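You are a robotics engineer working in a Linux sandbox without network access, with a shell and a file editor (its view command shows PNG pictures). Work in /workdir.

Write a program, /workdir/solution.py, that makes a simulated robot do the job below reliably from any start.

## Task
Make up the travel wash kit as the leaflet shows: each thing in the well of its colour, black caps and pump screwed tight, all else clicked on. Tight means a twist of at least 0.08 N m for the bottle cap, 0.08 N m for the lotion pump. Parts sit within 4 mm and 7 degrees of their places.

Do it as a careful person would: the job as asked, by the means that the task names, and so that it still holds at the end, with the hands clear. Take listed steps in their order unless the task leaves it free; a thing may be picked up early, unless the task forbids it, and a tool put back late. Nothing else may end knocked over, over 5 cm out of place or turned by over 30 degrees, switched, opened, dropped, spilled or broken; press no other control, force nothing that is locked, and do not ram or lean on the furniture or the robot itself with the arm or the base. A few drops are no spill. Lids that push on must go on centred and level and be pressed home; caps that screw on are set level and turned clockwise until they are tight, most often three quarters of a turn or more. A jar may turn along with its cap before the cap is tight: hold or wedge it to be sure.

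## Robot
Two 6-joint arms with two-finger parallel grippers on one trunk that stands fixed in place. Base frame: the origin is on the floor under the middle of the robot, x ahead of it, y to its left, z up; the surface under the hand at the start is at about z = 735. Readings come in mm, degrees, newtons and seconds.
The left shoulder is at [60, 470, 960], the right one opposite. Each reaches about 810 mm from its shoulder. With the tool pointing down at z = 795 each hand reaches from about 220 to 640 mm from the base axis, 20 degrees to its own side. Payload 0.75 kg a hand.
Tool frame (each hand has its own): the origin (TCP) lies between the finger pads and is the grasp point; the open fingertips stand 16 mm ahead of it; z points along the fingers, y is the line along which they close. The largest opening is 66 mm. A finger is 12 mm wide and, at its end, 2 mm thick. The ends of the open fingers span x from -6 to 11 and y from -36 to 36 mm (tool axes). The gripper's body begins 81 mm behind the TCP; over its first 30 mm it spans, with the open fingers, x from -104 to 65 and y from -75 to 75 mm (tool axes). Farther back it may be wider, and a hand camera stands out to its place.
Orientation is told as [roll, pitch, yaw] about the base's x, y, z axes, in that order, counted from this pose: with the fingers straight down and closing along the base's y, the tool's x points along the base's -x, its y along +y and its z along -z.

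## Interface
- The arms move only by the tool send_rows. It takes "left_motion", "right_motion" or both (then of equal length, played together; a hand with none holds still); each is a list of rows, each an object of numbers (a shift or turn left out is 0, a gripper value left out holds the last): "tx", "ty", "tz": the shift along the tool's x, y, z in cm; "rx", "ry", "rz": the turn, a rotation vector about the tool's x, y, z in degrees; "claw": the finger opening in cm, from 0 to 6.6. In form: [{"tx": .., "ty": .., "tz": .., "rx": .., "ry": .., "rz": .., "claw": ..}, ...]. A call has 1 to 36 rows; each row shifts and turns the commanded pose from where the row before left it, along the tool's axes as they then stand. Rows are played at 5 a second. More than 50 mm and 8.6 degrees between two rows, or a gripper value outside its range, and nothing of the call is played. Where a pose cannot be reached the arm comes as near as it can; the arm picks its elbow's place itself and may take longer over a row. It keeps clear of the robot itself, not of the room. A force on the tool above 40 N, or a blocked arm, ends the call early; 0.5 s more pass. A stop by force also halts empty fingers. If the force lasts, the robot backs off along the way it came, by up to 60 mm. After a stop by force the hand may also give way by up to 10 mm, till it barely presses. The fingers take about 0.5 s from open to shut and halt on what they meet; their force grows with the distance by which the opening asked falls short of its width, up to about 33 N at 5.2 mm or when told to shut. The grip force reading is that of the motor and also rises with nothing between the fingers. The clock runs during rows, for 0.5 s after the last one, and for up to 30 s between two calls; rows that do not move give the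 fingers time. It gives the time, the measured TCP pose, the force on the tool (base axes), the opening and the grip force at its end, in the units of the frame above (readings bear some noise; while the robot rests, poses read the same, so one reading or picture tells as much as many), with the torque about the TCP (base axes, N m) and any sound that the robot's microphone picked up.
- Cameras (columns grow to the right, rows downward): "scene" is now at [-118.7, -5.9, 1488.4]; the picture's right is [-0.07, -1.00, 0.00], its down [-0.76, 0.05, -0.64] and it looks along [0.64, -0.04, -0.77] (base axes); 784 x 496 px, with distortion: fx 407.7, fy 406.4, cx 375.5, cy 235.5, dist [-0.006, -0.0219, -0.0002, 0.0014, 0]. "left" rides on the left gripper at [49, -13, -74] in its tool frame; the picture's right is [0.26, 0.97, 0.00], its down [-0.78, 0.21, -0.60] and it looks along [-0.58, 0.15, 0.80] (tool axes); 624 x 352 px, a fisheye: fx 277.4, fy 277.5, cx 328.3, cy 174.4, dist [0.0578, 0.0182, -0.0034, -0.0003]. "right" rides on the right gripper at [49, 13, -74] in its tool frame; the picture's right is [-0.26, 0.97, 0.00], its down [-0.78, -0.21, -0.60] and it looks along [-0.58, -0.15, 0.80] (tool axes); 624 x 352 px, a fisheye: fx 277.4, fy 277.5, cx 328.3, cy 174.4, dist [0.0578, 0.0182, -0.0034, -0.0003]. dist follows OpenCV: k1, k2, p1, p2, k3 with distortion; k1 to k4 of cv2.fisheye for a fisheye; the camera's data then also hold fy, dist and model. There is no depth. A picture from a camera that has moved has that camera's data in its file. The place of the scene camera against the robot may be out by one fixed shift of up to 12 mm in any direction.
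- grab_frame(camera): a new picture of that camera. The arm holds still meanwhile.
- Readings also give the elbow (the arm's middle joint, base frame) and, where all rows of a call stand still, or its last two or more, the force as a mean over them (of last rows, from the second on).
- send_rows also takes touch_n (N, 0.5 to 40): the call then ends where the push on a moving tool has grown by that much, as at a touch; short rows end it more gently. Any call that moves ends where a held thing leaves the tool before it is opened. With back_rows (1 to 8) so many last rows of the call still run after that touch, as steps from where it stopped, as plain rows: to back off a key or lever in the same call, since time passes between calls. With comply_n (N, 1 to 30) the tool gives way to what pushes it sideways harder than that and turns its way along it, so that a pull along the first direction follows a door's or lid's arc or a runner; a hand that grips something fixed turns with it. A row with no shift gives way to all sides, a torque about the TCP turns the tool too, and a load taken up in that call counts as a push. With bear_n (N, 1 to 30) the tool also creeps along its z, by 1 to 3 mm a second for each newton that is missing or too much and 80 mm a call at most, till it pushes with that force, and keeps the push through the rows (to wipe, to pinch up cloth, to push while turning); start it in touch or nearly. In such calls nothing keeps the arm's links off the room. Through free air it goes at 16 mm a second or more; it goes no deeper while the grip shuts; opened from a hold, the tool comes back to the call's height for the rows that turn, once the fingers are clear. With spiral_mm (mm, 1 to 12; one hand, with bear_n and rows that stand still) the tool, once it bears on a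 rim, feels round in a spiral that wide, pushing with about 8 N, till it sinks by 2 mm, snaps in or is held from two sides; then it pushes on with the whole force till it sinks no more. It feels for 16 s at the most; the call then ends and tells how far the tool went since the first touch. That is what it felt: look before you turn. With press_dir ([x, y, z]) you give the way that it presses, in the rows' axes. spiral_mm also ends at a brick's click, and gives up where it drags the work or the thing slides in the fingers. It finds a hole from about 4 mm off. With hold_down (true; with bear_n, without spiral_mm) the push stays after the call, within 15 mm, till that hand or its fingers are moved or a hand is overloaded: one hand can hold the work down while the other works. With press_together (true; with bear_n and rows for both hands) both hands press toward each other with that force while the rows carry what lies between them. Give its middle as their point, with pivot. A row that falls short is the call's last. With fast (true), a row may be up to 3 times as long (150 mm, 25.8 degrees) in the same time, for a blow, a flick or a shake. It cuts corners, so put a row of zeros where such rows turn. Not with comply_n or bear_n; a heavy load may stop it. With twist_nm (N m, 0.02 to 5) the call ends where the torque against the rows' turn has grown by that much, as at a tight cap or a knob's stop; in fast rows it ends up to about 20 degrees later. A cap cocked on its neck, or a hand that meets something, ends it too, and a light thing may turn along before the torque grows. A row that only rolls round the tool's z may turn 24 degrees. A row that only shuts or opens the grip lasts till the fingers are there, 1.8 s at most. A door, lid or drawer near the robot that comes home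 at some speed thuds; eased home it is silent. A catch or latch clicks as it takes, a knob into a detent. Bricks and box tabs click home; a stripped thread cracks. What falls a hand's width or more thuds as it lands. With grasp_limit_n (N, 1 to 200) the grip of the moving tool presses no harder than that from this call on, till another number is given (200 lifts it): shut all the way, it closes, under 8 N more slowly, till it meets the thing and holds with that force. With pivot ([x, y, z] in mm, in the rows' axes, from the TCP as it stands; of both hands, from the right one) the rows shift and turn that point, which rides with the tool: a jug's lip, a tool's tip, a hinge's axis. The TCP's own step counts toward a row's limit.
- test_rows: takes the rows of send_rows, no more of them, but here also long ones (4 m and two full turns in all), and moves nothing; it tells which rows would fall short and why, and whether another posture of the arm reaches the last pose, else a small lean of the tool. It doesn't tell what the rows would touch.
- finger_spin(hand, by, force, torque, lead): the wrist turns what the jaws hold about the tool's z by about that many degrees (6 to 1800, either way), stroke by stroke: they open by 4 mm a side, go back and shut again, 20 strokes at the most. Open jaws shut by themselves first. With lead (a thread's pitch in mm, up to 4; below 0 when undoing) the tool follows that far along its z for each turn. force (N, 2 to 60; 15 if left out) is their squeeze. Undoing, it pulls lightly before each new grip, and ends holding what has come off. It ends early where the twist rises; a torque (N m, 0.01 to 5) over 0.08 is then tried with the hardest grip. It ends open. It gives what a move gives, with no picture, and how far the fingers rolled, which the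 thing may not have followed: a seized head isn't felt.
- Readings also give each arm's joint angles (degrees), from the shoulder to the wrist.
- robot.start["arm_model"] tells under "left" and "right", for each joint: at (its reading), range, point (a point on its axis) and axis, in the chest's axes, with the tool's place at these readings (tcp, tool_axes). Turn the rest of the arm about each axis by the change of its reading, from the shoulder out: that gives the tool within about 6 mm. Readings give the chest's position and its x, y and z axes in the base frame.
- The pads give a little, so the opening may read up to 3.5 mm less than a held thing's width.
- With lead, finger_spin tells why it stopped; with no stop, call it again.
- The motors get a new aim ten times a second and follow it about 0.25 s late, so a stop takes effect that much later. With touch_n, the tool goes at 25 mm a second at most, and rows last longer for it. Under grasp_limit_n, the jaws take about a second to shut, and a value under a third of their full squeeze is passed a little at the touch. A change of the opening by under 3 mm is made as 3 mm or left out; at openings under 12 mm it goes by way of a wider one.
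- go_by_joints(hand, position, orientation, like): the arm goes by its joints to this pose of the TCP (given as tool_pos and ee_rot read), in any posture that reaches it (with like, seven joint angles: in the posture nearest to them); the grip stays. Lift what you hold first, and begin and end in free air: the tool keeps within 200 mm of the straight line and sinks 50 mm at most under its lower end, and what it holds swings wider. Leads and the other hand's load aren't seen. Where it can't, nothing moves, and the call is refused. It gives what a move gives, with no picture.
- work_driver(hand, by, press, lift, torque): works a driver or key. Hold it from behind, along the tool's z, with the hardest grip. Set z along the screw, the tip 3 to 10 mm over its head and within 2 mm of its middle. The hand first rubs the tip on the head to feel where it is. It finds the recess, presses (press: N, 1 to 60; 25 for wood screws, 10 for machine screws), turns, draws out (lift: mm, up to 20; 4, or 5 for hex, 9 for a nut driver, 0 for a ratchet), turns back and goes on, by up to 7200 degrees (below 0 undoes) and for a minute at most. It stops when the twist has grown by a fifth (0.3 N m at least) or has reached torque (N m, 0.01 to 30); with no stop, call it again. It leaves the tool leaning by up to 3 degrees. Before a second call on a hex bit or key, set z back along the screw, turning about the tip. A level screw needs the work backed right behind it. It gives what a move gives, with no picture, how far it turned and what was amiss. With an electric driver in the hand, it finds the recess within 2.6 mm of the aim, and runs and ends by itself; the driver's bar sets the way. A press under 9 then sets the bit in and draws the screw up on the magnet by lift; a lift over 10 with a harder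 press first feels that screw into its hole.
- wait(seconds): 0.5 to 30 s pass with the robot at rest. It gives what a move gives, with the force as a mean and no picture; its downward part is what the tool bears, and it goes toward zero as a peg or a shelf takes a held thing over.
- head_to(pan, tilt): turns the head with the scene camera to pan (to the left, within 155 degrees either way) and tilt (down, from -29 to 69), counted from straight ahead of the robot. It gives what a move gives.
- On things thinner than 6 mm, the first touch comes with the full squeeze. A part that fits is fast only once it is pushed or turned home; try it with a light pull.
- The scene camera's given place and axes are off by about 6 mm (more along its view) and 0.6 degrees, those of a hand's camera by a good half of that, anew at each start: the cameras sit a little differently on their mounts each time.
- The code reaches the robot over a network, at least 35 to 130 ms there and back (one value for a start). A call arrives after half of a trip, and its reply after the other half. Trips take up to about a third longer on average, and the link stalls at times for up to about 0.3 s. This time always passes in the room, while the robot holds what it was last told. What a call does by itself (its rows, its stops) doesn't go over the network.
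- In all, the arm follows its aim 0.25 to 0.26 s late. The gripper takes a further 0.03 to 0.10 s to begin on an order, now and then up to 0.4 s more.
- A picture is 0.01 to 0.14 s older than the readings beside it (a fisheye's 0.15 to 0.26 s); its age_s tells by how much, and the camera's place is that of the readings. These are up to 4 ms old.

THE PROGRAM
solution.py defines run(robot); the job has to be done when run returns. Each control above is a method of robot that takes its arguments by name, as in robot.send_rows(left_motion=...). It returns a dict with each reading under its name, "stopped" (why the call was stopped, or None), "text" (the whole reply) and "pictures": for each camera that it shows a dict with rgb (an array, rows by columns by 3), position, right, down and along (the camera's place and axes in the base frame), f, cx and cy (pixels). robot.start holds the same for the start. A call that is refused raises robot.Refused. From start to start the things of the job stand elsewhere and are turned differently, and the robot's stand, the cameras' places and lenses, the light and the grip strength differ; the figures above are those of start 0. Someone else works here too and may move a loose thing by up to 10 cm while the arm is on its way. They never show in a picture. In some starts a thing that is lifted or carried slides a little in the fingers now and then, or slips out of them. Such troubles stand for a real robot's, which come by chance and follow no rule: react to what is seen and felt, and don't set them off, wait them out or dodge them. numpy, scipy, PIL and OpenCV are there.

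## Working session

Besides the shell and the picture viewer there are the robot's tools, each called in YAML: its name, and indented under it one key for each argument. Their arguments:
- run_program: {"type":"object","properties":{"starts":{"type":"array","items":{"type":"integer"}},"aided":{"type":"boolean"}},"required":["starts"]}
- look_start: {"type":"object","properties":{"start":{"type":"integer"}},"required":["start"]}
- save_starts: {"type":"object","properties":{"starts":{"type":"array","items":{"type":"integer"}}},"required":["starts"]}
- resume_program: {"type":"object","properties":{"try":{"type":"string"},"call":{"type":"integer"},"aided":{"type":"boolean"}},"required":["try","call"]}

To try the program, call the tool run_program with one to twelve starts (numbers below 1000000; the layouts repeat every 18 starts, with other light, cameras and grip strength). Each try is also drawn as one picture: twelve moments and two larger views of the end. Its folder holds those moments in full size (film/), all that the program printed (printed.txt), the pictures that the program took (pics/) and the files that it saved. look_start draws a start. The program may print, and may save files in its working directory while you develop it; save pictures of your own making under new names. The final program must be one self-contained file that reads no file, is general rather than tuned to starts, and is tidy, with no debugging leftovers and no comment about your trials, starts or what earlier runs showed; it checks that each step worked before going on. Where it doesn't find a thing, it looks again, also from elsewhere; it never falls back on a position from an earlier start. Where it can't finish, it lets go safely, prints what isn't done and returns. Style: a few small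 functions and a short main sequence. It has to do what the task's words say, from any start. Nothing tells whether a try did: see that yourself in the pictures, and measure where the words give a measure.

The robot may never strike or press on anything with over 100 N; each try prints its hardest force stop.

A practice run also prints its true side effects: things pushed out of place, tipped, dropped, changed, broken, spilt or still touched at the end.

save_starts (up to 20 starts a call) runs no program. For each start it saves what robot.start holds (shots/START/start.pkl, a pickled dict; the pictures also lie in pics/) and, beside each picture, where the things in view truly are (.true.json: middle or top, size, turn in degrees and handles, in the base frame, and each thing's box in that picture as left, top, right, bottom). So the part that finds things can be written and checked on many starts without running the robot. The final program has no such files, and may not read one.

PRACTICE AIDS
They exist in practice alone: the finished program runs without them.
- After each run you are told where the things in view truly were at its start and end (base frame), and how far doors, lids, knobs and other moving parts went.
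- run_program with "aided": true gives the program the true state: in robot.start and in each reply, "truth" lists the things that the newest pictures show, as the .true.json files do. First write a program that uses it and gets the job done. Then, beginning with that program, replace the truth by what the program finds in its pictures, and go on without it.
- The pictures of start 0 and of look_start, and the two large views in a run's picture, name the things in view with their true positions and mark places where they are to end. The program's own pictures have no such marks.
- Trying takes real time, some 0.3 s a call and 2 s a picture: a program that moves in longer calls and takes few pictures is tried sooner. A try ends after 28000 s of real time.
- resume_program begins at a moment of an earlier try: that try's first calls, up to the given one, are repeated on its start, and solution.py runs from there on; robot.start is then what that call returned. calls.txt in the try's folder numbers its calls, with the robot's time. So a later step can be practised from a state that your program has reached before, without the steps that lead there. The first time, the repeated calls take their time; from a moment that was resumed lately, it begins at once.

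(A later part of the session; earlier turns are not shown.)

```bash
cd /workdir && cat src/a_geometry* src/b_view* src/c_caddy* src/d_hand*
```

```text
"""Makes up the travel wash kit in the order of its leaflet.

Lengths are in mm, angles in degrees, forces in N; poses are 4 x 4 matrices in the base frame.
"""
import collections
import contextlib
import copy
import functools
import itertools
from dataclasses import dataclass, replace

import cv2
import numpy as np
from scipy.optimize import least_squares
from scipy.spatial.transform import Rotation

TABLE_Z = 735.0
X, Y, Z = np.eye(3)


# ---------------------------------------------------------------- poses

def pose(p=(0, 0, 0), R=np.eye(3)):
    T = np.eye(4)
    T[:3, :3], T[:3, 3] = R, p
    return T


def turn(axis, angle):
    x, y, z = axis
    K = np.array([[0, -z, y], [z, 0, -x], [-y, x, 0]])
    a = np.radians(angle)
    return np.eye(3) + np.sin(a) * K + (1 - np.cos(a)) * K @ K


def from_rotvec(v):
    angle = np.linalg.norm(v)
    return turn(v / angle, angle) if angle > 1e-9 else np.eye(3)


def to_rotvec(R):
    return np.degrees(Rotation.from_matrix(R).as_rotvec())


def inverse(T):
    return pose(-T[:3, :3].T @ T[:3, 3], T[:3, :3].T)


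def apply(T, points):
    return np.asarray(points, float) @ T[:3, :3].T + T[:3, 3]


def shifted(T, by):
    return pose(T[:3, 3] + by, T[:3, :3])


def spun(T, angle):
    return T @ pose(R=turn(Z, angle))


def backed(T, by):
    return T @ pose(-by * Z)


def nudged(T, step):
    """T shifted by step[:3] and turned about its own origin by step[3:], both in its own axes."""
    return T @ pose(step[:3], from_rotvec(np.asarray(step[3:6], float)))


def between(A, B, share):
    R = A[:3, :3] @ from_rotvec(to_rotvec(A[:3, :3].T @ B[:3, :3]) * share)
    return pose(A[:3, 3] + share * (B[:3, 3] - A[:3, 3]), R)


def unit(v):
    return v / (np.linalg.norm(v, axis=-1, keepdims=True) + 1e-12)


def heading(v):
    return np.degrees(np.arctan2(v[1], v[0]))


def tilt(T):
    return np.degrees(np.arccos(np.clip(T[2, 2], -1, 1)))


def gap(A, B):
    return np.linalg.norm(A[:3, 3] - B[:3, 3])


# ---------------------------------------------------------------- arm kinematics

SHOULDER = {"left": np.array([60.0, 470, 960]), "right": np.array([60.0, -470, 960])}
UPPER_ARM, FOREARM, HAND, ELBOW_SET = 305.85, 300.05, 199.65, 11.24
JOINT_LOW = np.array([-170, -100, 26, -168, -100, -170])
JOINT_HIGH = np.array([170, 66, 174, 168, 120, 170])
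DOWN = np.diag([-1.0, 1, -1])


def hand_axes(yaw, lean=0.0):
    """Tool axes with the fingers leaning from straight down toward the heading yaw."""
    return turn(Z, yaw) @ turn(Y, -lean) @ DOWN


def chain(side, q):
    """The tool's pose, and a point on and the direction of each joint's axis."""
    waist = turn(Z, q[0])
    elbow = SHOULDER[side] + waist @ turn(Y, q[1] + ELBOW_SET)[:, 2] * UPPER_ARM
    forearm = waist @ turn(Y, q[1] + q[2]) @ turn(Z, q[3])
    wrist = elbow + forearm[:, 2] * FOREARM
    R = forearm @ turn(Y, q[4]) @ turn(Z, q[5])
    points = np.array([SHOULDER[side], SHOULDER[side], elbow, wrist, wrist, wrist])
    axes = np.array([Z, waist[:, 1], waist[:, 1], forearm[:, 2], forearm[:, 1], R[:, 2]])
    return pose(wrist + R[:, 2] * HAND, R), points, axes


def forward(side, q):
    return chain(side, q)[0]


def backward(side, T, near=np.zeros(6)):
    """Joint angles for a tool pose, with the forearm's roll nearest to that in near; None if out of reach."""
    wrist = T[:3, 3] - T[:3, 2] * HAND - SHOULDER[side]
    d = np.linalg.norm(wrist)
    if not 60 < d < UPPER_ARM + FOREARM:
        return None
    slope = np.arccos(wrist[2] / d)
    upper = np.degrees(slope - np.arccos((UPPER_ARM ** 2 + d * d - FOREARM ** 2) / (2 * UPPER_ARM * d))) - ELBOW_SET
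    fore = np.degrees(slope + np.arccos((FOREARM ** 2 + d * d - UPPER_ARM ** 2) / (2 * FOREARM * d)))
    M = (turn(Z, heading(wrist)) @ turn(Y, fore)).T @ T[:3, :3]
    bend = np.degrees(np.arccos(np.clip(M[2, 2], -1, 1)))
    options = [np.array([heading(wrist), upper, fore - upper, heading(s * M[:2, 2]), s * bend,
                         heading([-s * M[2, 0], s * M[2, 1]])]) for s in (1, -1)]
    return min(options, key=lambda q: abs(q[3] - near[3]))


def joint_torques(side, q, force, at):
    """Torques (N m) that make the arm push with this force at this point."""
    _, points, axes = chain(side, q)
    return np.cross(axes, at - points) @ force / 1000


def weight_torques(side, q):
    """Torques (N m) of a kilogram in the middle of each link."""
    T, points, _ = chain(side, q)
    middles = (points[1:4] + [points[2], points[3], T[:3, 3]]) / 2
    return sum(joint_torques(side, q, -9.81 * Z, m) * (np.arange(6) < n) for m, n in zip(middles, (2, 3, 6)))


# ---------------------------------------------------------------- pictures

HUES = [  # toward red and toward yellow-green, against the caddy's grey
    ("wood", 0.29, 0.19), ("beige", 0.16, 0.2), ("grey", 0.02, 0.02), ("green", -0.15, 0.33), ("orange", 0.58, 0.3),
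    ("purple", 0.04, -0.32), ("purple", 0.03, -0.18), ("yellow", 0.48, 0.46), ("blue", -0.33, -0.28),
    ("teal", -0.5, 0.05), ("teal", -0.25, 0.02), ("pink", 0.41, -0.08)]


def picture_pose(picture):
    axes = np.column_stack([picture["right"], picture["down"], picture["along"]])
    return pose(picture["position"], Rotation.from_matrix(axes).as_matrix())


class View:
    """A picture with its lens and the pose T of its camera."""

    def __init__(self, picture, grey=(1, 1, 1)):
        self.rgb = cv2.GaussianBlur(np.asarray(picture["rgb"], np.float32), (0, 0), 0.6)
        self.size = np.array(self.rgb.shape[1::-1])
        self.T = picture_pose(picture)
        self.focal = np.array([picture["f"], picture["fy"]])
        self.centre = np.array([picture["cx"], picture["cy"]])
        self.dist = np.array(picture["dist"], float)
        self.fisheye = picture["model"] == "fisheye"
        self.clear = np.ones(self.rgb.shape[:2], np.float32)
        self.grey = grey

    @property
    def eye(self):
        return self.T[:3, 3]

    def pixels(self, points):
        return self.project((points - self.eye) @ self.T[:3, :3])

    def project(self, local):
        k = self.dist
        if self.fisheye:
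            r = np.hypot(local[..., 0], local[..., 1]) + 1e-9
            a = np.arctan2(r, local[..., 2])
            s = np.minimum(a * a, 2.5)
            xy = local[..., :2] * (a * (1 + s * (k[0] + s * (k[1] + s * (k[2] + s * k[3])))) / r)[..., None]
        else:
            depth = np.maximum(local[..., 2], 1.0)
            x, y = local[..., 0] / depth, local[..., 1] / depth
            s = np.minimum(x * x + y * y, 2.0)
            grow = 1 + s * (k[0] + s * (k[1] + s * k[4]))
            xy = np.stack([x * grow + 2 * k[2] * x * y + k[3] * (s + 2 * x * x),
                           y * grow + 2 * k[3] * x * y + k[2] * (s + 2 * y * y)], -1)
        return xy * self.focal + self.centre

    def sees(self, points):
        return sample(self.clear, self.pixels(points)) > 0.99

    def likeness(self):
        """For each colour, a map of how much the pixels look like it."""
        rgb = (np.minimum(self.rgb / self.grey, 250 / np.max(self.grey)) * np.mean(self.grey) + 6).astype(np.float32)
        r, g, b = cv2.split(rgb / rgb.max(2, keepdims=True))
        near = collections.defaultdict(float)
        for name, u, v in HUES:
            near[name] += np.exp(-((r - (g + b) / 2 - u) ** 2 + (0.866 * (g - b) - v) ** 2) / 0.015)
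        maps = {name: value / (sum(near.values()) + 1e-4) for name, value in near.items()}
        light, ratio = rgb.mean(2), 1.0  # the ratio is the brightness against that of the wood near by
        for _ in range(2):
            wood = (maps["wood"] + maps["beige"]) * self.clear * (ratio > 0.5) + 1e-6
            ratio = light * spread_out(wood) / spread_out(wood * light)
        black = np.maximum(maps["grey"] * ramp(ratio, 0.9, 0.65), ramp(ratio, 0.5, 0.38))
        return maps | {"black": black, "white": maps["grey"] * ramp(ratio, 1.0, 1.3),
                       "pale": (maps["grey"] + maps["teal"] + maps["blue"]) * ramp(ratio, 0.55, 0.8),
                       "bare": (maps["wood"] + maps["beige"]) * (1 - black)}

    def paint(self, image, points, value):
        """Fills the convex hull of the points in an image."""
        uv = np.clip(self.pixels(points), -2000, 2000).astype(np.int32)
        cv2.fillConvexPoly(image, cv2.convexHull(uv), value)


def ramp(values, none, full):
    return np.clip((values - none) / (full - none), 0, 1)


def spread_out(image):
    return cv2.GaussianBlur(image, (0, 0), 9) + 0.1 * cv2.GaussianBlur(image, (0, 0), 30)


def sample(image, uv):
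    """Interpolated values at pixel positions of any shape; 0 outside the image."""
    flat = uv.reshape(-1, 2).astype(np.float32)
    padded = np.vstack([flat, np.zeros((512 - len(flat) % 512, 2), np.float32)]).reshape(-1, 512, 2)
    values = cv2.remap(image, padded, None, cv2.INTER_LINEAR).reshape(-1, *image.shape[2:])
    return values[:len(flat)].reshape(uv.shape[:-1] + image.shape[2:])


# ---------------------------------------------------------------- fitting a model's edges to a picture

def find_edges(view, edges, reach, likeness=None):
    """Looks across each edge (point, direction, outward normal) for the step in the picture.

    Returns where it lies, the normal in the picture, whether the place is in sight and whether a step
    was found. With likeness, a map of the model's colour, only steps with that colour inside count.
    """
    points, along, outward = edges[:, 0], edges[:, 1], edges[:, 2]
    uv = view.pixels(points)
    tangent = unit(view.pixels(points + 0.2 * along) - uv)
    normal = tangent[:, ::-1] * [1, -1]
    normal *= np.where(np.sum(normal * (view.pixels(points + 0.2 * outward) - uv), 1) < 0, -1, 1)[:, None]
    offsets = np.arange(-reach - 2, reach + 2.01, 0.5)
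    across = uv[:, None] + offsets[:, None] * normal[:, None]
    profile = sum(sample(view.rgb, across + k * tangent[:, None]) for k in (-1, 0, 1)) / 3
    step = np.linalg.norm(profile[:, 4:] - profile[:, :-4], axis=2)
    across, offsets = across[:, 2:-2], offsets[2:-2]
    peak = np.zeros(step.shape, bool)
    peak[:, 1:-1] = (step[:, 1:-1] >= step[:, 2:]) & (step[:, 1:-1] >= step[:, :-2]) & (step[:, 1:-1] > 5)
    score = peak * np.sqrt(step) * np.exp(-0.5 * (offsets / reach) ** 2) * (sample(view.clear, across) > 0.99)
    if likeness is not None:
        inside, outside = (sample(likeness, across + k * normal[:, None]) for k in (-2, 2))
        score *= (inside > 0.15) * (inside + np.maximum(inside - outside, 0))
    best = np.clip(score.argmax(1), 1, len(offsets) - 2)
    a, b, c = (step[np.arange(len(best)), best + k] for k in (-1, 0, 1))
    offset = offsets[best] + np.clip(0.25 * (a - c) / np.minimum(a - 2 * b + c, -1e-6), -0.5, 0.5)
    in_sight = sample(view.clear, uv) > 0.99
    return uv + offset[:, None] * normal, normal, in_sight, in_sight & (score.max(1) > 0)


def unblocked(view, points, blockers):
    """Which of the points no other thing hides."""
    rays = points[:, None] + unit(view.eye - points)[:, None] * np.arange(1, 100, 4)[:, None]
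    free = np.ones(len(points), bool)
    for thing in blockers:
        if len(points) and thing.distance(rays[::9, ::3]).min() < 25:
            free &= thing.distance(rays).min(1) > 1.5
    return free


def robust_fit(errors, spread, scale, start):
    """The parameters that bring errors(parameters) to zero, in spite of outliers, with a prior spread."""
    free = np.flatnonzero(spread)
    x = np.array(start, float)
    for k in range(8):
        r = errors(x)
        if k % 4 == 0:
            J = np.column_stack([(errors(x + 0.01 * np.eye(len(x))[i]) - r) / 0.01 for i in free])
        weight = 1 / (1 + (r / scale) ** 2) / max(scale, 0.7) ** 2
        prior = np.asarray(spread, float)[free] ** -2
        x[free] -= np.linalg.solve(J.T @ (J * weight[:, None]) + np.diag(prior), J.T @ (r * weight) + prior * x[free])
    return x


def fit(views, outline, prior, spread, reaches=(6, 4, 3, 2), colour=None, blockers=(), start=None):
    """The pose at which outline(eye) lies on the pictures' edges, and the share and number of points found.

    spread tells how far the pose may be from prior along and about its own axes; 0 holds it. Edges may
    seem to lie a little farther out than they do, and earlier pictures a little off the last one.
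    """
    step = np.eye(4) if start is None else inverse(prior) @ start
    x = np.r_[step[:3, 3], to_rotvec(step[:3, :3]), np.zeros(1 + 2 * len(views))]
    spread = np.r_[spread, 0.5, [0.4] * (2 * len(views) - 2), 0, 0]
    x, share, count = x * (spread > 0), 0.0, 0
    for reach in reaches:
        T, matches, in_sight = nudged(prior, x), [], 0
        for k, view in enumerate(views):
            edges = outline(apply(inverse(T), view.eye))
            edges = edges[unblocked(view, apply(T, edges[:, 0]), blockers)]
            if len(edges):
                likeness = view.likeness[colour] if colour else None
                uv, normal, seen, found = find_edges(view, placed(T, edges), reach, likeness)
                matches.append((view, edges[found, 0], uv[found], normal[found], 7 + 2 * k))
                in_sight += seen.sum()
        if sum(len(m[1]) for m in matches) < 8:
            return prior, 0.0, 0

        def errors(x):
            T = nudged(prior, x)
            return np.concatenate([np.sum((view.pixels(apply(T, points)) + x[k:k + 2] - uv) * normal, 1) + x[6]
                                   for view, points, uv, normal, k in matches])

        x = robust_fit(errors, spread, reach / 5, x)
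        count = np.sum(np.abs(errors(x)) < 1.0)
        share = count / in_sight
    fit.grow = x[6]  #DBG
    return nudged(prior, x), share, count


def best_fit(fits):
    return max(fits, key=lambda found: found[1] * found[2] / (found[2] + 10))


def placed(T, edges):
    moved = edges @ T[:3, :3].T
    moved[:, 0] += T[:3, 3]
    return moved


def line_edges(a, b, outward, step=4.0):
    n = max(2, round(np.linalg.norm(b - a) / step) + 1)
    return np.array([[a + s * (b - a), unit(b - a), outward] for s in np.linspace(0, 1, n)])


def rectangle_edges(centre, half, corner, axes=(X, Y)):
    sides = [(s * half[i] * axes[i] + centre, (half[1 - i] - corner) * axes[1 - i], s * axes[i])
             for i in (0, 1) for s in (1, -1)]
    return np.vstack([line_edges(middle - run, middle + run, out) for middle, run, out in sides])


def circle_edges(centre, radius, n=24):
    out = np.array([turn(Z, 360 * k / n)[:, 0] for k in range(n)])
    return np.stack([centre + radius * out, np.cross(Z, out), out], 1)


# ---------------------------------------------------------------- the caddy
# Its frame lies in the middle of its top: x to the right, y away from the robot.

CADDY_HALF, CADDY_HEIGHT = np.array([115.0, 65.0]), 32.0
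WELLS = {  # colour: x, y, half width, y of its colour bar, the bar's colour against the caddy's grey
    "green": (-66, 34, 17.55, 6.25, (0.45, 0.9, 0.45)), "orange": (0, 34, 17.55, 6.25, (1.4, 0.8, 0.4)),
    "purple": (66, 34, 17.55, 6.25, (0.8, 0.5, 1.0)), "yellow": (-80, -29, 19.5, -56.7, (1.4, 1.15, 0.45)),
    "blue": (-24, -29, 19.5, -56.7, (0.35, 0.5, 1.0)), "teal": (32, -29, 10.4, -56.7, (0.3, 0.9, 0.85)),
    "pink": (82, -29, 10.4, -56.7, (1.4, 0.7, 0.85))}


def caddy_edges():
    edges = [rectangle_edges(0 * X, CADDY_HALF, 3)]
    for x, y, half, bar_y, _ in WELLS.values():
        middle = np.array([x, y, 0.0])
        edges.append(rectangle_edges(middle, (half, half), 5) if y > 0 else circle_edges(middle, half))
        edges.append(rectangle_edges(np.array([x, bar_y, 0.0]), (11.9, 3.4), 2.5))
    return np.vstack(edges)


CADDY_EDGES = caddy_edges()


def plane_grid(half, step):
    x, y = np.meshgrid(np.arange(-half[0], half[0] + 0.1, step), np.arange(-half[1], half[1] + 0.1, step))
    return np.stack([x, y, 0 * x], -1)


def caddy_picture(grid):
    x, y = grid[..., 0], grid[..., 1]
    picture = np.ones(grid.shape, np.float32)
    for wx, wy, half, bar_y, colour in WELLS.values():
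        picture[(np.maximum(abs(x - wx), abs(y - wy)) if wy > 0 else np.hypot(x - wx, y - wy)) < half] = 0.45
        picture[(abs(x - wx) < 12) & (abs(y - bar_y) < 3.5)] = colour
    return picture


def details(picture):
    """What is left of a picture without its brightness, its colour cast and its broad shadows."""
    log = np.log(picture + 0.15 * np.median(picture) + 1e-3).astype(np.float32)
    fine = cv2.GaussianBlur(log, (0, 0), 1.0) - cv2.GaussianBlur(log, (0, 0), 5.0)
    return np.clip(2 * fine - fine.mean(2, keepdims=True), -0.4, 0.4)


def search_caddy(view, around, margin, yaws, scales):
    """The caddy's rough pose, from matching its top against the picture seen from above."""
    model = details(caddy_picture(plane_grid(CADDY_HALF, 2.0)))
    grid = plane_grid(CADDY_HALF + margin, 2.0)
    best = (-1.0, around)
    for yaw, scale in itertools.product(yaws, scales):
        T = pose(view.eye + (around[:3, 3] - view.eye) * scale, around[:3, :3] @ turn(Z, yaw))
        uv = view.pixels(apply(T, grid))
        seen = cv2.erode(sample(view.clear, uv), np.ones((5, 5)))[..., None]
        match = cv2.matchTemplate(details(sample(view.rgb, uv)) * seen, model, cv2.TM_CCORR)
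        _, score, _, (column, row) = cv2.minMaxLoc(match)
        if score > best[0]:
            best = (score, T @ pose(np.r_[2.0 * np.array([column, row]) - margin, 0]))
    return best[1]


def fit_caddy(view, guess, spread=(8, 8, 8, 5, 5, 5), reaches=(6, 4, 3, 2), blockers=()):
    return fit([view], lambda eye: CADDY_EDGES, guess, spread, reaches, blockers=blockers)




def caddy_grey(view, caddy):
    """The colour that the camera gives to the caddy's grey top."""
    points = apply(caddy, plane_grid(CADDY_HALF - 5, 4.0))
    return np.median(sample(view.rgb, view.pixels(points))[view.sees(points)], 0)
# ---------------------------------------------------------------- the fingers
# Given for the finger on the tool's +y side, with y counted from its gripping face.

FINGERTIP = np.array([4.0, 0, 12])  # the point of the tool's frame at which things are held
FINGER_PIECES = [
    [(-1, 0, 17.3), (8.9, 0, 17.3), (8.9, 1.6, 17.3), (-1, 1.6, 17.3), (-19.2, 5, -35), (14.5, 5, -35),
     (19.8, 24, -35), (-12, 24, -35)],
    [(-19.2, 5, -35), (-25, 7, -54), (-22, 8, -60), (-12, 30, -60), (15, 5, -33), (20, 25, -34), (20, 8, -80),
     (20, 34, -80), (-5, 8, -80)],
    [(x, y, z) for x, z in ((14, -33), (21, -37), (25, -44), (25.5, -51), (22.5, -58), (14, -60)) for y in (5.5, 32)]]


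def finger_points(points, width, side):
    return (np.array(points, float) + [0, width / 2, 0]) * [1, side, 1]


def finger_edges(width):
    lines = [((-2.0, 0.19, 14), (-19.13, 4.95, -35), -X), ((9.5, 2.86, 14), (16.56, 17.59, -20.3), X),
             ((1.5, 0, 17.15), (6.5, 0, 17.25), Z)]
    return np.vstack([line_edges(*finger_points([a, b], width, side), out, 2.5)
                      for a, b, out in lines for side in (1, -1)])


def hide_fingers(view, tool, width):
    """Marks what the fingers and the rim of the fisheye hide."""
    hidden = np.zeros(view.rgb.shape[:2], np.uint8)
    for piece, side in itertools.product(FINGER_PIECES, (1, -1)):
        corners = apply(tool, finger_points(piece, width, side))
        view.paint(hidden, np.linspace(corners[:, None], corners[None], 5).reshape(-1, 3), 1)
    rows, columns = np.indices(hidden.shape)
    hidden[np.hypot(columns - view.centre[0], rows - view.centre[1]) > 1.09 * view.focal[0]] = 1
    hidden[[0, -1]] = hidden[:, [0, -1]] = 1
    view.clear = 1 - cv2.dilate(hidden, np.ones((5, 5))).astype(np.float32)
```

```bash
cd /workdir && cat src/e_solid* src/f_things* src/f_tsearch*
```

```text
# ---------------------------------------------------------------- shapes

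class Solid:
    """A stack of rings (z, half width[, corner radius[, half depth, shift along y]]) with a bore (radius, floor z)."""

    def __init__(self, *rings, bore=None):
        self.rings = np.array([(*r, *(r[1], r[1], 0)[len(r) - 2:]) for r in rings], float)
        self.bore = bore
        self.low, self.high = self.rings[[0, -1], 0]
        self.middle, self.radius = Z * (self.low + self.high) / 2, self.rings[:, 1].max()
        inner = [(self.high, *[bore[0]] * 3, 0), (bore[1], *[bore[0]] * 3, 0)] if bore else []
        rings = np.array([(self.low, 0, 0, 0, 0), *self.rings, *inner, (bore[1] if bore else self.high, 0, 0, 0, 0)])
        z, half, corner, depth, shift = rings.T[..., None]
        a = np.radians(np.arange(3.75, 360, 7.5))
        x = (half - corner) * np.sign(np.cos(a)) + corner * np.cos(a)
        y = (depth - corner) * np.sign(np.sin(a)) + corner * np.sin(a) + shift
        self.corners = V = np.stack([x, y, z + 0 * x], -1)
        W = np.roll(V, -1, 1)
        N = unit(np.cross(W[1:] - V[:-1], V[1:] - W[:-1]))
        around = np.stack([V[1:-1], W[1:-1], N[:-1], N[1:]], 2)
        upward = np.stack([V[1:], V[:-1], np.roll(N, 1, 1), N], 2)
        self.edges = np.vstack([around.reshape(-1, 4, 3), upward.reshape(-1, 4, 3)])

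    def distance(self, points):
        """Roughly how far points lie outside; below 0 inside."""
        z = points[..., 2]
        levels = self.rings[:, 0] + 1e-4 * np.arange(len(self.rings))
        half, corner, depth, shift = (np.interp(z, levels, column) for column in self.rings.T[1:])
        dx, dy = abs(points[..., 0]) - half + corner, abs(points[..., 1] - shift) - depth + corner
        side = np.hypot(np.maximum(dx, 0), np.maximum(dy, 0)) + np.minimum(np.maximum(dx, dy), 0) - corner
        end = np.maximum(self.low - z, z - self.high)
        return np.where((side > 0) & (end > 0), np.hypot(side, end), np.maximum(side, end))

    def outline(self, eye):
        """The contours and sharp rims in sight from eye, as points, directions and outward normals."""
        a, b, n, m = self.edges.swapaxes(0, 1)
        facing = np.sum(n * (eye - a), 1) > 0, np.sum(m * (eye - a), 1) > 0
        convex = np.sum(np.cross(m, n) * (b - a), 1) > 0
        rim = facing[0] & facing[1] & (np.sum(n * m, 1) < 0.2) & convex
        a, b, n, m = self.edges[(facing[0] != facing[1]) | rim].swapaxes(0, 1)
        counts = np.ceil(np.linalg.norm(b - a, axis=1) / 2.5).astype(int)
        index = np.repeat(np.arange(len(a)), counts)
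        share = (np.arange(len(index)) - (np.cumsum(counts) - counts)[index] + 0.5) / counts[index]
        edges = np.stack([a[index] + share[:, None] * (b - a)[index], unit(b - a)[index], unit(n + m)[index]], 1)
        rays = edges[:, :1] + unit(eye - edges[:, :1]) * np.geomspace(0.8, 70, 22)[:, None]
        return edges[(self.distance(rays) > -0.25).all(1)]

    def hull(self):
        return self.corners[1:len(self.rings) + 1, ::4].reshape(-1, 3)


def cylinder(radius, height):
    return Solid((0, radius), (height, radius))


def box(half_x, half_y, low, high):
    return Solid((low, half_x, 0.5, half_y), (high, half_x, 0.5, half_y))


def bottle(neck):
    return Solid((0, 14.5, 2), (0.7, 16.2, 3.4), (2.5, 16.9, 4.2), (62, 16.9, 4.2), (64.8, 15.8, 3.2), (66, 13, 1),
                 (66, neck), (77.3, neck), (78, neck - 0.7), bore=(7.1, 60))


def jar(radius, shoulder, neck, height, bore):
    return Solid((0, radius - 1), (1, radius), (shoulder - 0.7, radius), (shoulder, radius - 0.7), (shoulder, neck),
                 (height - 0.7, neck), (height, neck - 0.7), bore=(bore, 5))
# ---------------------------------------------------------------- the things of the kit
# A thing's frame lies at the bottom of its axis as it stands in the finished kit.

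@dataclass(eq=False)
class Thing:
    name: str
    shape: Solid
    colour: str = ""
    width: float = 0.0      # between the fingers
    grip_from: float = 0.0  # the lowest height on it that the fingertips may have
    base: "Thing" = None    # what it goes on; None for a well
    level: float = 0.0      # its height on that when it is home
    fixing: str = "well"    # well, click or screw
    meets: float = 0.0      # how far above its seat the close fit begins
    rests: float = 0.0      # how far above its seat it comes to rest before it is pressed or turned
    square: bool = False
    sure_at: float = 0.85   # how well a picture has to match it
    T: np.ndarray = None
    placed: bool = False

    @property
    def middle(self):
        return apply(self.T, self.shape.middle)

    @property
    def lies(self):
        return tilt(self.T) > 45

    @property
    def alike(self):
        """The turns about its axis that make no difference."""
        return (0,) if self.shape is HEAD else (0, 180) if self.square else range(0, 360, 12)

    @property
    def faces(self):
        """The other turns about its axis at which fingers can hold it."""
        return range(0, 360, 15) if self.shape is HEAD else (0, 90) if self.square else (0,)

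    def rests_on(self, other):
        return self.base is not None and (self.base is other or self.base.rests_on(other))

    def distance(self, points):
        return self.shape.distance(apply(inverse(self.T), points))


NOZZLE = Solid((0, 6.2), (7.6, 7.1), (7.6, 9.5), (11.9, 9.5), (11.9, 3.6), (17, 2))
PUMP = Solid((-43, 1), (-42, 2), (0, 2), (0, 15.5), (16.3, 15.5), (16.3, 12.2), (20.6, 12.2), (20.6, 7), (37, 7))
TUBE = cylinder(11, 64)
POT = jar(19, 23, 16.3, 31, 13.4)
HEAD = Solid((-14, 2.6), (-13, 3.4), (0, 3.4), (0, 6.5), (7, 6.5), (15, 3.4), (15, 2.6), (34, 2.6),
             (34, 4.4, 1, 5.2, -2.2), (56, 4.4, 1, 5.2, -2.2))
LEAFLET = Solid((0, 213, 0.5, 98, 96), (259, 213, 0.5, 4, 151))
STAND, HEAD_IN_STAND = box(55, 23, 0, 53), pose([29, 0, 53])


def kit():
    """The things in the order of the leaflet's steps."""
    def in_well(name, shape, colour, width, grip_from, depth, square=False):
        return Thing(name, shape, colour, width, grip_from, level=-depth, meets=depth, square=square)

    shampoo = in_well("shampoo bottle", bottle(10.4), "green", 34, 44, 26, True)
    conditioner = in_well("conditioner bottle", bottle(10.4), "orange", 34, 44, 26, True)
    lotion = in_well("lotion bottle", bottle(12.2), "purple", 34, 44, 26, True)
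    pots = [in_well("day cream pot", POT, "yellow", 38, 17, 16), in_well("night cream pot", POT, "blue", 38, 17, 16)]
    handle = in_well("toothbrush handle", jar(10, 63, 8.2, 71, 4), "teal", 20, 45, 26)
    balm = in_well("lip balm", cylinder(10, 62), "pink", 20, 45, 26)
    pump = Thing("lotion pump", PUMP, "pale", 31, 3, lotion, 66, "screw", 12, 7)
    return [shampoo, conditioner, lotion,
            *(Thing("bottle nozzle", NOZZLE, "white", 19, 8, b, 70.2, "click", 7.8, 7.5) for b in (shampoo, conditioner)), pump,
            *(Thing("bottle cap", cylinder(14, 25), "black", 28, 10, b, 66, "screw", 16.5, 7) for b in (shampoo, conditioner)),
            Thing("pump cover", cylinder(15.5, 24), "purple", 31, 10, pump, 16.3, "click", 4.3, 4.3), *pots, handle, balm,
            *(Thing("pot lid", cylinder(19.5, 11), "white", 39, 3, pot, 23, "click", 8, 8) for pot in pots),
            Thing("toothbrush head", HEAD, "pale", 13, 1.5, handle, 71, "click", 14, 14, sure_at=0.75),
            Thing("brush cover", TUBE, "teal", 22, 30, handle, 63, "click", 64, 8)]


def neighbours_things():
    tube, disc = Solid((0, 18), (80, 18), bore=(13, 5)), cylinder(18, 8)
    return [Thing("neighbour's", shape, colour, sure_at=0.55) for shape, colour in 3 * [(tube, "beige")] + 3 * [(disc, "grey")]]
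# ---------------------------------------------------------------- finding things on the table

CELL = 4.0
CROSS = np.array([0 * X, X, Y, -X, -Y])
TABLE = plane_grid((300, 540), CELL) + [500, 50, 0]


def resting_poses(thing, lying):
    """The ways in which the thing may rest with its middle over the origin."""
    shape = thing.shape
    if lying:
        return [pose((TABLE_Z + shape.radius) * Z, turn(Z, yaw) @ turn(Y, 90)) @ pose(-shape.middle)
                for yaw in range(0, 360, 15)]
    return [pose(TABLE_Z * Z + Z * HEAD_IN_STAND[2, 3] * (shape is HEAD))]


def table_slice(view, z, known):
    """The pixels of the table's cells at the height z, and whether they are in sight past the known things."""
    uv = view.pixels(TABLE + z * Z)
    seen = sample(view.clear, uv)
    for thing in known:
        points = apply(thing.T, thing.shape.hull())
        shadow = view.eye + (points - view.eye) * (view.eye[2] - z) / np.maximum(view.eye[2] - points[:, 2:], 30)
        cv2.fillConvexPoly(seen, cv2.convexHull(((shadow - TABLE[0, 0])[:, :2] / CELL + 0.5).astype(np.int32)), 0)
    return uv, seen


def match_maps(thing, poses, views, known):
    """For each pose and cell: how much of the thing's colour lies inside its shape and how little round it."""
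    T, near = poses[0], plane_grid((52, 52), CELL)
    levels = [T[2, 3]] if tilt(T) > 45 else T[2, 3] + thing.shape.high * np.array([0.15, 0.5, 0.8])
    total, weight = np.zeros((2, len(poses), *TABLE.shape[:2]), np.float32)
    for view, z in itertools.product(views, levels):
        uv, seen = table_slice(view, z, known)
        colour = sample(view.likeness[thing.colour], uv) * seen
        sharp = np.minimum(1.5 * view.focal[0] / np.linalg.norm(TABLE + z * Z - view.eye, axis=2), 1)
        for k, T in enumerate(poses):
            distance = thing.shape.distance(apply(inverse(T), near + z * Z))
            inside, ring = (w / w.sum() for w in (np.clip(0.5 - distance / CELL, 0, 1), 1.0 * (abs(distance - 7) < 4)))
            (a, a_seen), (b, b_seen) = ([cv2.filter2D(m, -1, w) for m in (colour, seen)] for w in (inside, ring))
            total[k] += sharp * a_seen * cv2.dilate(a - a_seen * b / (b_seen + 0.01), np.ones((3, 3)))
            weight[k] += sharp * a_seen ** 2
    return total / (weight + 0.15 * len(levels))


def candidates(thing, poses, views, known, region, n=5):
    """The n poses in a region of the table that match best, some way apart, and how well they do."""
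    maps = match_maps(thing, poses, views, known)
    best = cv2.GaussianBlur(maps.max(0), (0, 0), 0.8) * region
    while n and best.max() > 0.1:
        cell = np.unravel_index(best.argmax(), best.shape)
        T, match = shifted(poses[maps[:, cell[0], cell[1]].argmax()], TABLE[cell]), best[cell]
        best[np.linalg.norm(TABLE - TABLE[cell], axis=2) < 25] = 0
        if clearance(apply(T, thing.shape.hull()), known) > -8:
            n -= 1
            yield T, match


def fit_thing(thing, views, prior, spread, reaches, frame, colour=None, blockers=(), start=None):
    """Like fit, with the spread along and about the axes of frame."""
    inner = inverse(frame) @ prior

    def outline(eye):
        return placed(inner, thing.shape.outline(apply(inverse(inner), eye)))

    T, share, count = fit(views, outline, frame, spread, reaches, colour, blockers, None if start is None else start @ inverse(inner))
    return T @ inner, share, count


def fit_loose(thing, views, prior, reaches, **options):
    """Fits a thing that may have slid or turned, but stays as level as it is."""
    yaw = 3 if thing.shape is HEAD else 10 * (thing.square or tilt(prior) > 45)
    return fit_thing(thing, views, prior, (8, 8, 1.5, 0.7, 0.7, yaw), reaches, pose(apply(prior, thing.shape.middle)), **options)


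def nearest_views(views, points, n):
    return sorted(views, key=lambda v: np.linalg.norm(v.eye - points.mean(0)) / v.focal[0] / (v.sees(points).mean() ** 3 + 1e-3))[:n]


def outline_match(thing, T, views, known):
    """The pose near T that fits the edges in the best of the views, and how well it does."""
    views = nearest_views(views, apply(T, thing.shape.hull()), 3)
    if thing.shape is HEAD:
        return best_fit(fit(views, stand_outline, spun(T, yaw), (4, 4, 1, 0, 0, 4), (5, 3, 2), blockers=known) for yaw in range(-126, -53, 8))
    return best_fit(fit_loose(thing, [view], spun(T, yaw), (8, 5, 3, 2), colour=thing.colour, blockers=known)
                    for view in views for yaw in range(0, 90 if thing.square else 1, 23))


def stand_outline(eye):
    """The edges of the brush head and its stand, in the head's frame."""
    return np.vstack([HEAD.outline(eye), placed(inverse(HEAD_IN_STAND), STAND.outline(apply(HEAD_IN_STAND, eye)))])


def labels_along_y(thing, T, views):
    """T turned so that a bottle's labels are on its y faces."""
    def plainness(T):
        total = 0.0
        for view, side in itertools.product(views, (1, -1)):
            face = apply(T, [(x, side * 17, z) for x in (-5, 0, 5) for z in (39, 45, 51)])
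            facing = max(unit(view.eye - face[4]) @ T[:3, 1] * side, 0)
            total += facing ** 2 * view.sees(face) @ (sample(view.likeness[thing.colour], view.pixels(face)) - 0.4)
        return total

    return min((T, spun(T, 90)), key=plainness)


def search(thing, views, known, region, lying=False):
    """Where the views show the thing in a region of the table, apart from the known things; None if nowhere."""
    found = [(match + share * count / (count + 10), T, match, share, count)
             for rough, match in candidates(thing, resting_poses(thing, lying), views, known, region)
             for T, share, count in [outline_match(thing, rough, views, known)]]
    search.found = sorted(found, key=lambda f: -f[0])  #DBG
    score, T = max(found, key=lambda f: f[0], default=(0, None))[:2]
    return None if score < thing.sure_at else labels_along_y(thing, T, views) if thing.square else T


def search_leaflets(view, caddy):
    """The leaflet behind the caddy and the neighbour's one to the left of it."""
    board = np.pad(np.full((60, 84), 1 / 60 / 84, np.float32), 3, constant_values=-1 / 900)
    paper = view.likeness["grey"] * np.minimum(view.rgb.mean(2) / np.mean(view.grey), 1)
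    sheet, feet = plane_grid((162.5, 1100), 5.0).swapaxes(0, 1) + 150 * X, caddy[0, 3] + np.arange(40, 170, 4)
    match = np.array([cv2.matchTemplate(sample(paper, view.pixels(apply(pose([x, 0, TABLE_Z], turn(Y, -60)), sheet))), board, cv2.TM_CCORR)[0]
                      for x in feet])
    y = 5.0 * np.arange(match.shape[1]) - 877.5
    places = [np.unravel_index((match - ~where).argmax(), match.shape) for where in (abs(y - caddy[1, 3]) < 200, y > caddy[1, 3] + 450)]
    return [Thing("leaflet", LEAFLET, T=pose([feet[i], y[k], TABLE_Z], turn(Z, -90))) for i, k in places]


def has_gone(thing, view, others):
    """Whether the picture shows bare table where a part of the thing should be."""
    for share in (0.15, 0.5, 0.8):
        points = apply(thing.T, 3 * CROSS + share * thing.shape.high * Z)
        if unblocked(view, points, others).all() and sample(view.likeness["bare"], view.pixels(points)).min() > 0.6:
            return True
    return False


def looks_open(end, view):
    """Whether the end of the lying brush cover at the pose end is darker within than at its rim."""
    level = unit(np.cross(Z, end[:3, 2]))
    ways = np.array([turn(end[:3, 2], angle) @ level for angle in range(0, 360, 15)])
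    green = sample(view.rgb, view.pixels(end[:3, 3] + ways[:, None] * np.arange(0, 10.1, 0.5)[:, None]))[..., 1]
    print("   open?", np.percentile(green[:, :14], 15), green[ways[:, 2] < 0.3, 14:].mean(0).round())  #DBG
    return np.percentile(green[:, :14], 15) < 0.65 * green[ways[:, 2] < 0.3, 14:].mean(0).max()
```

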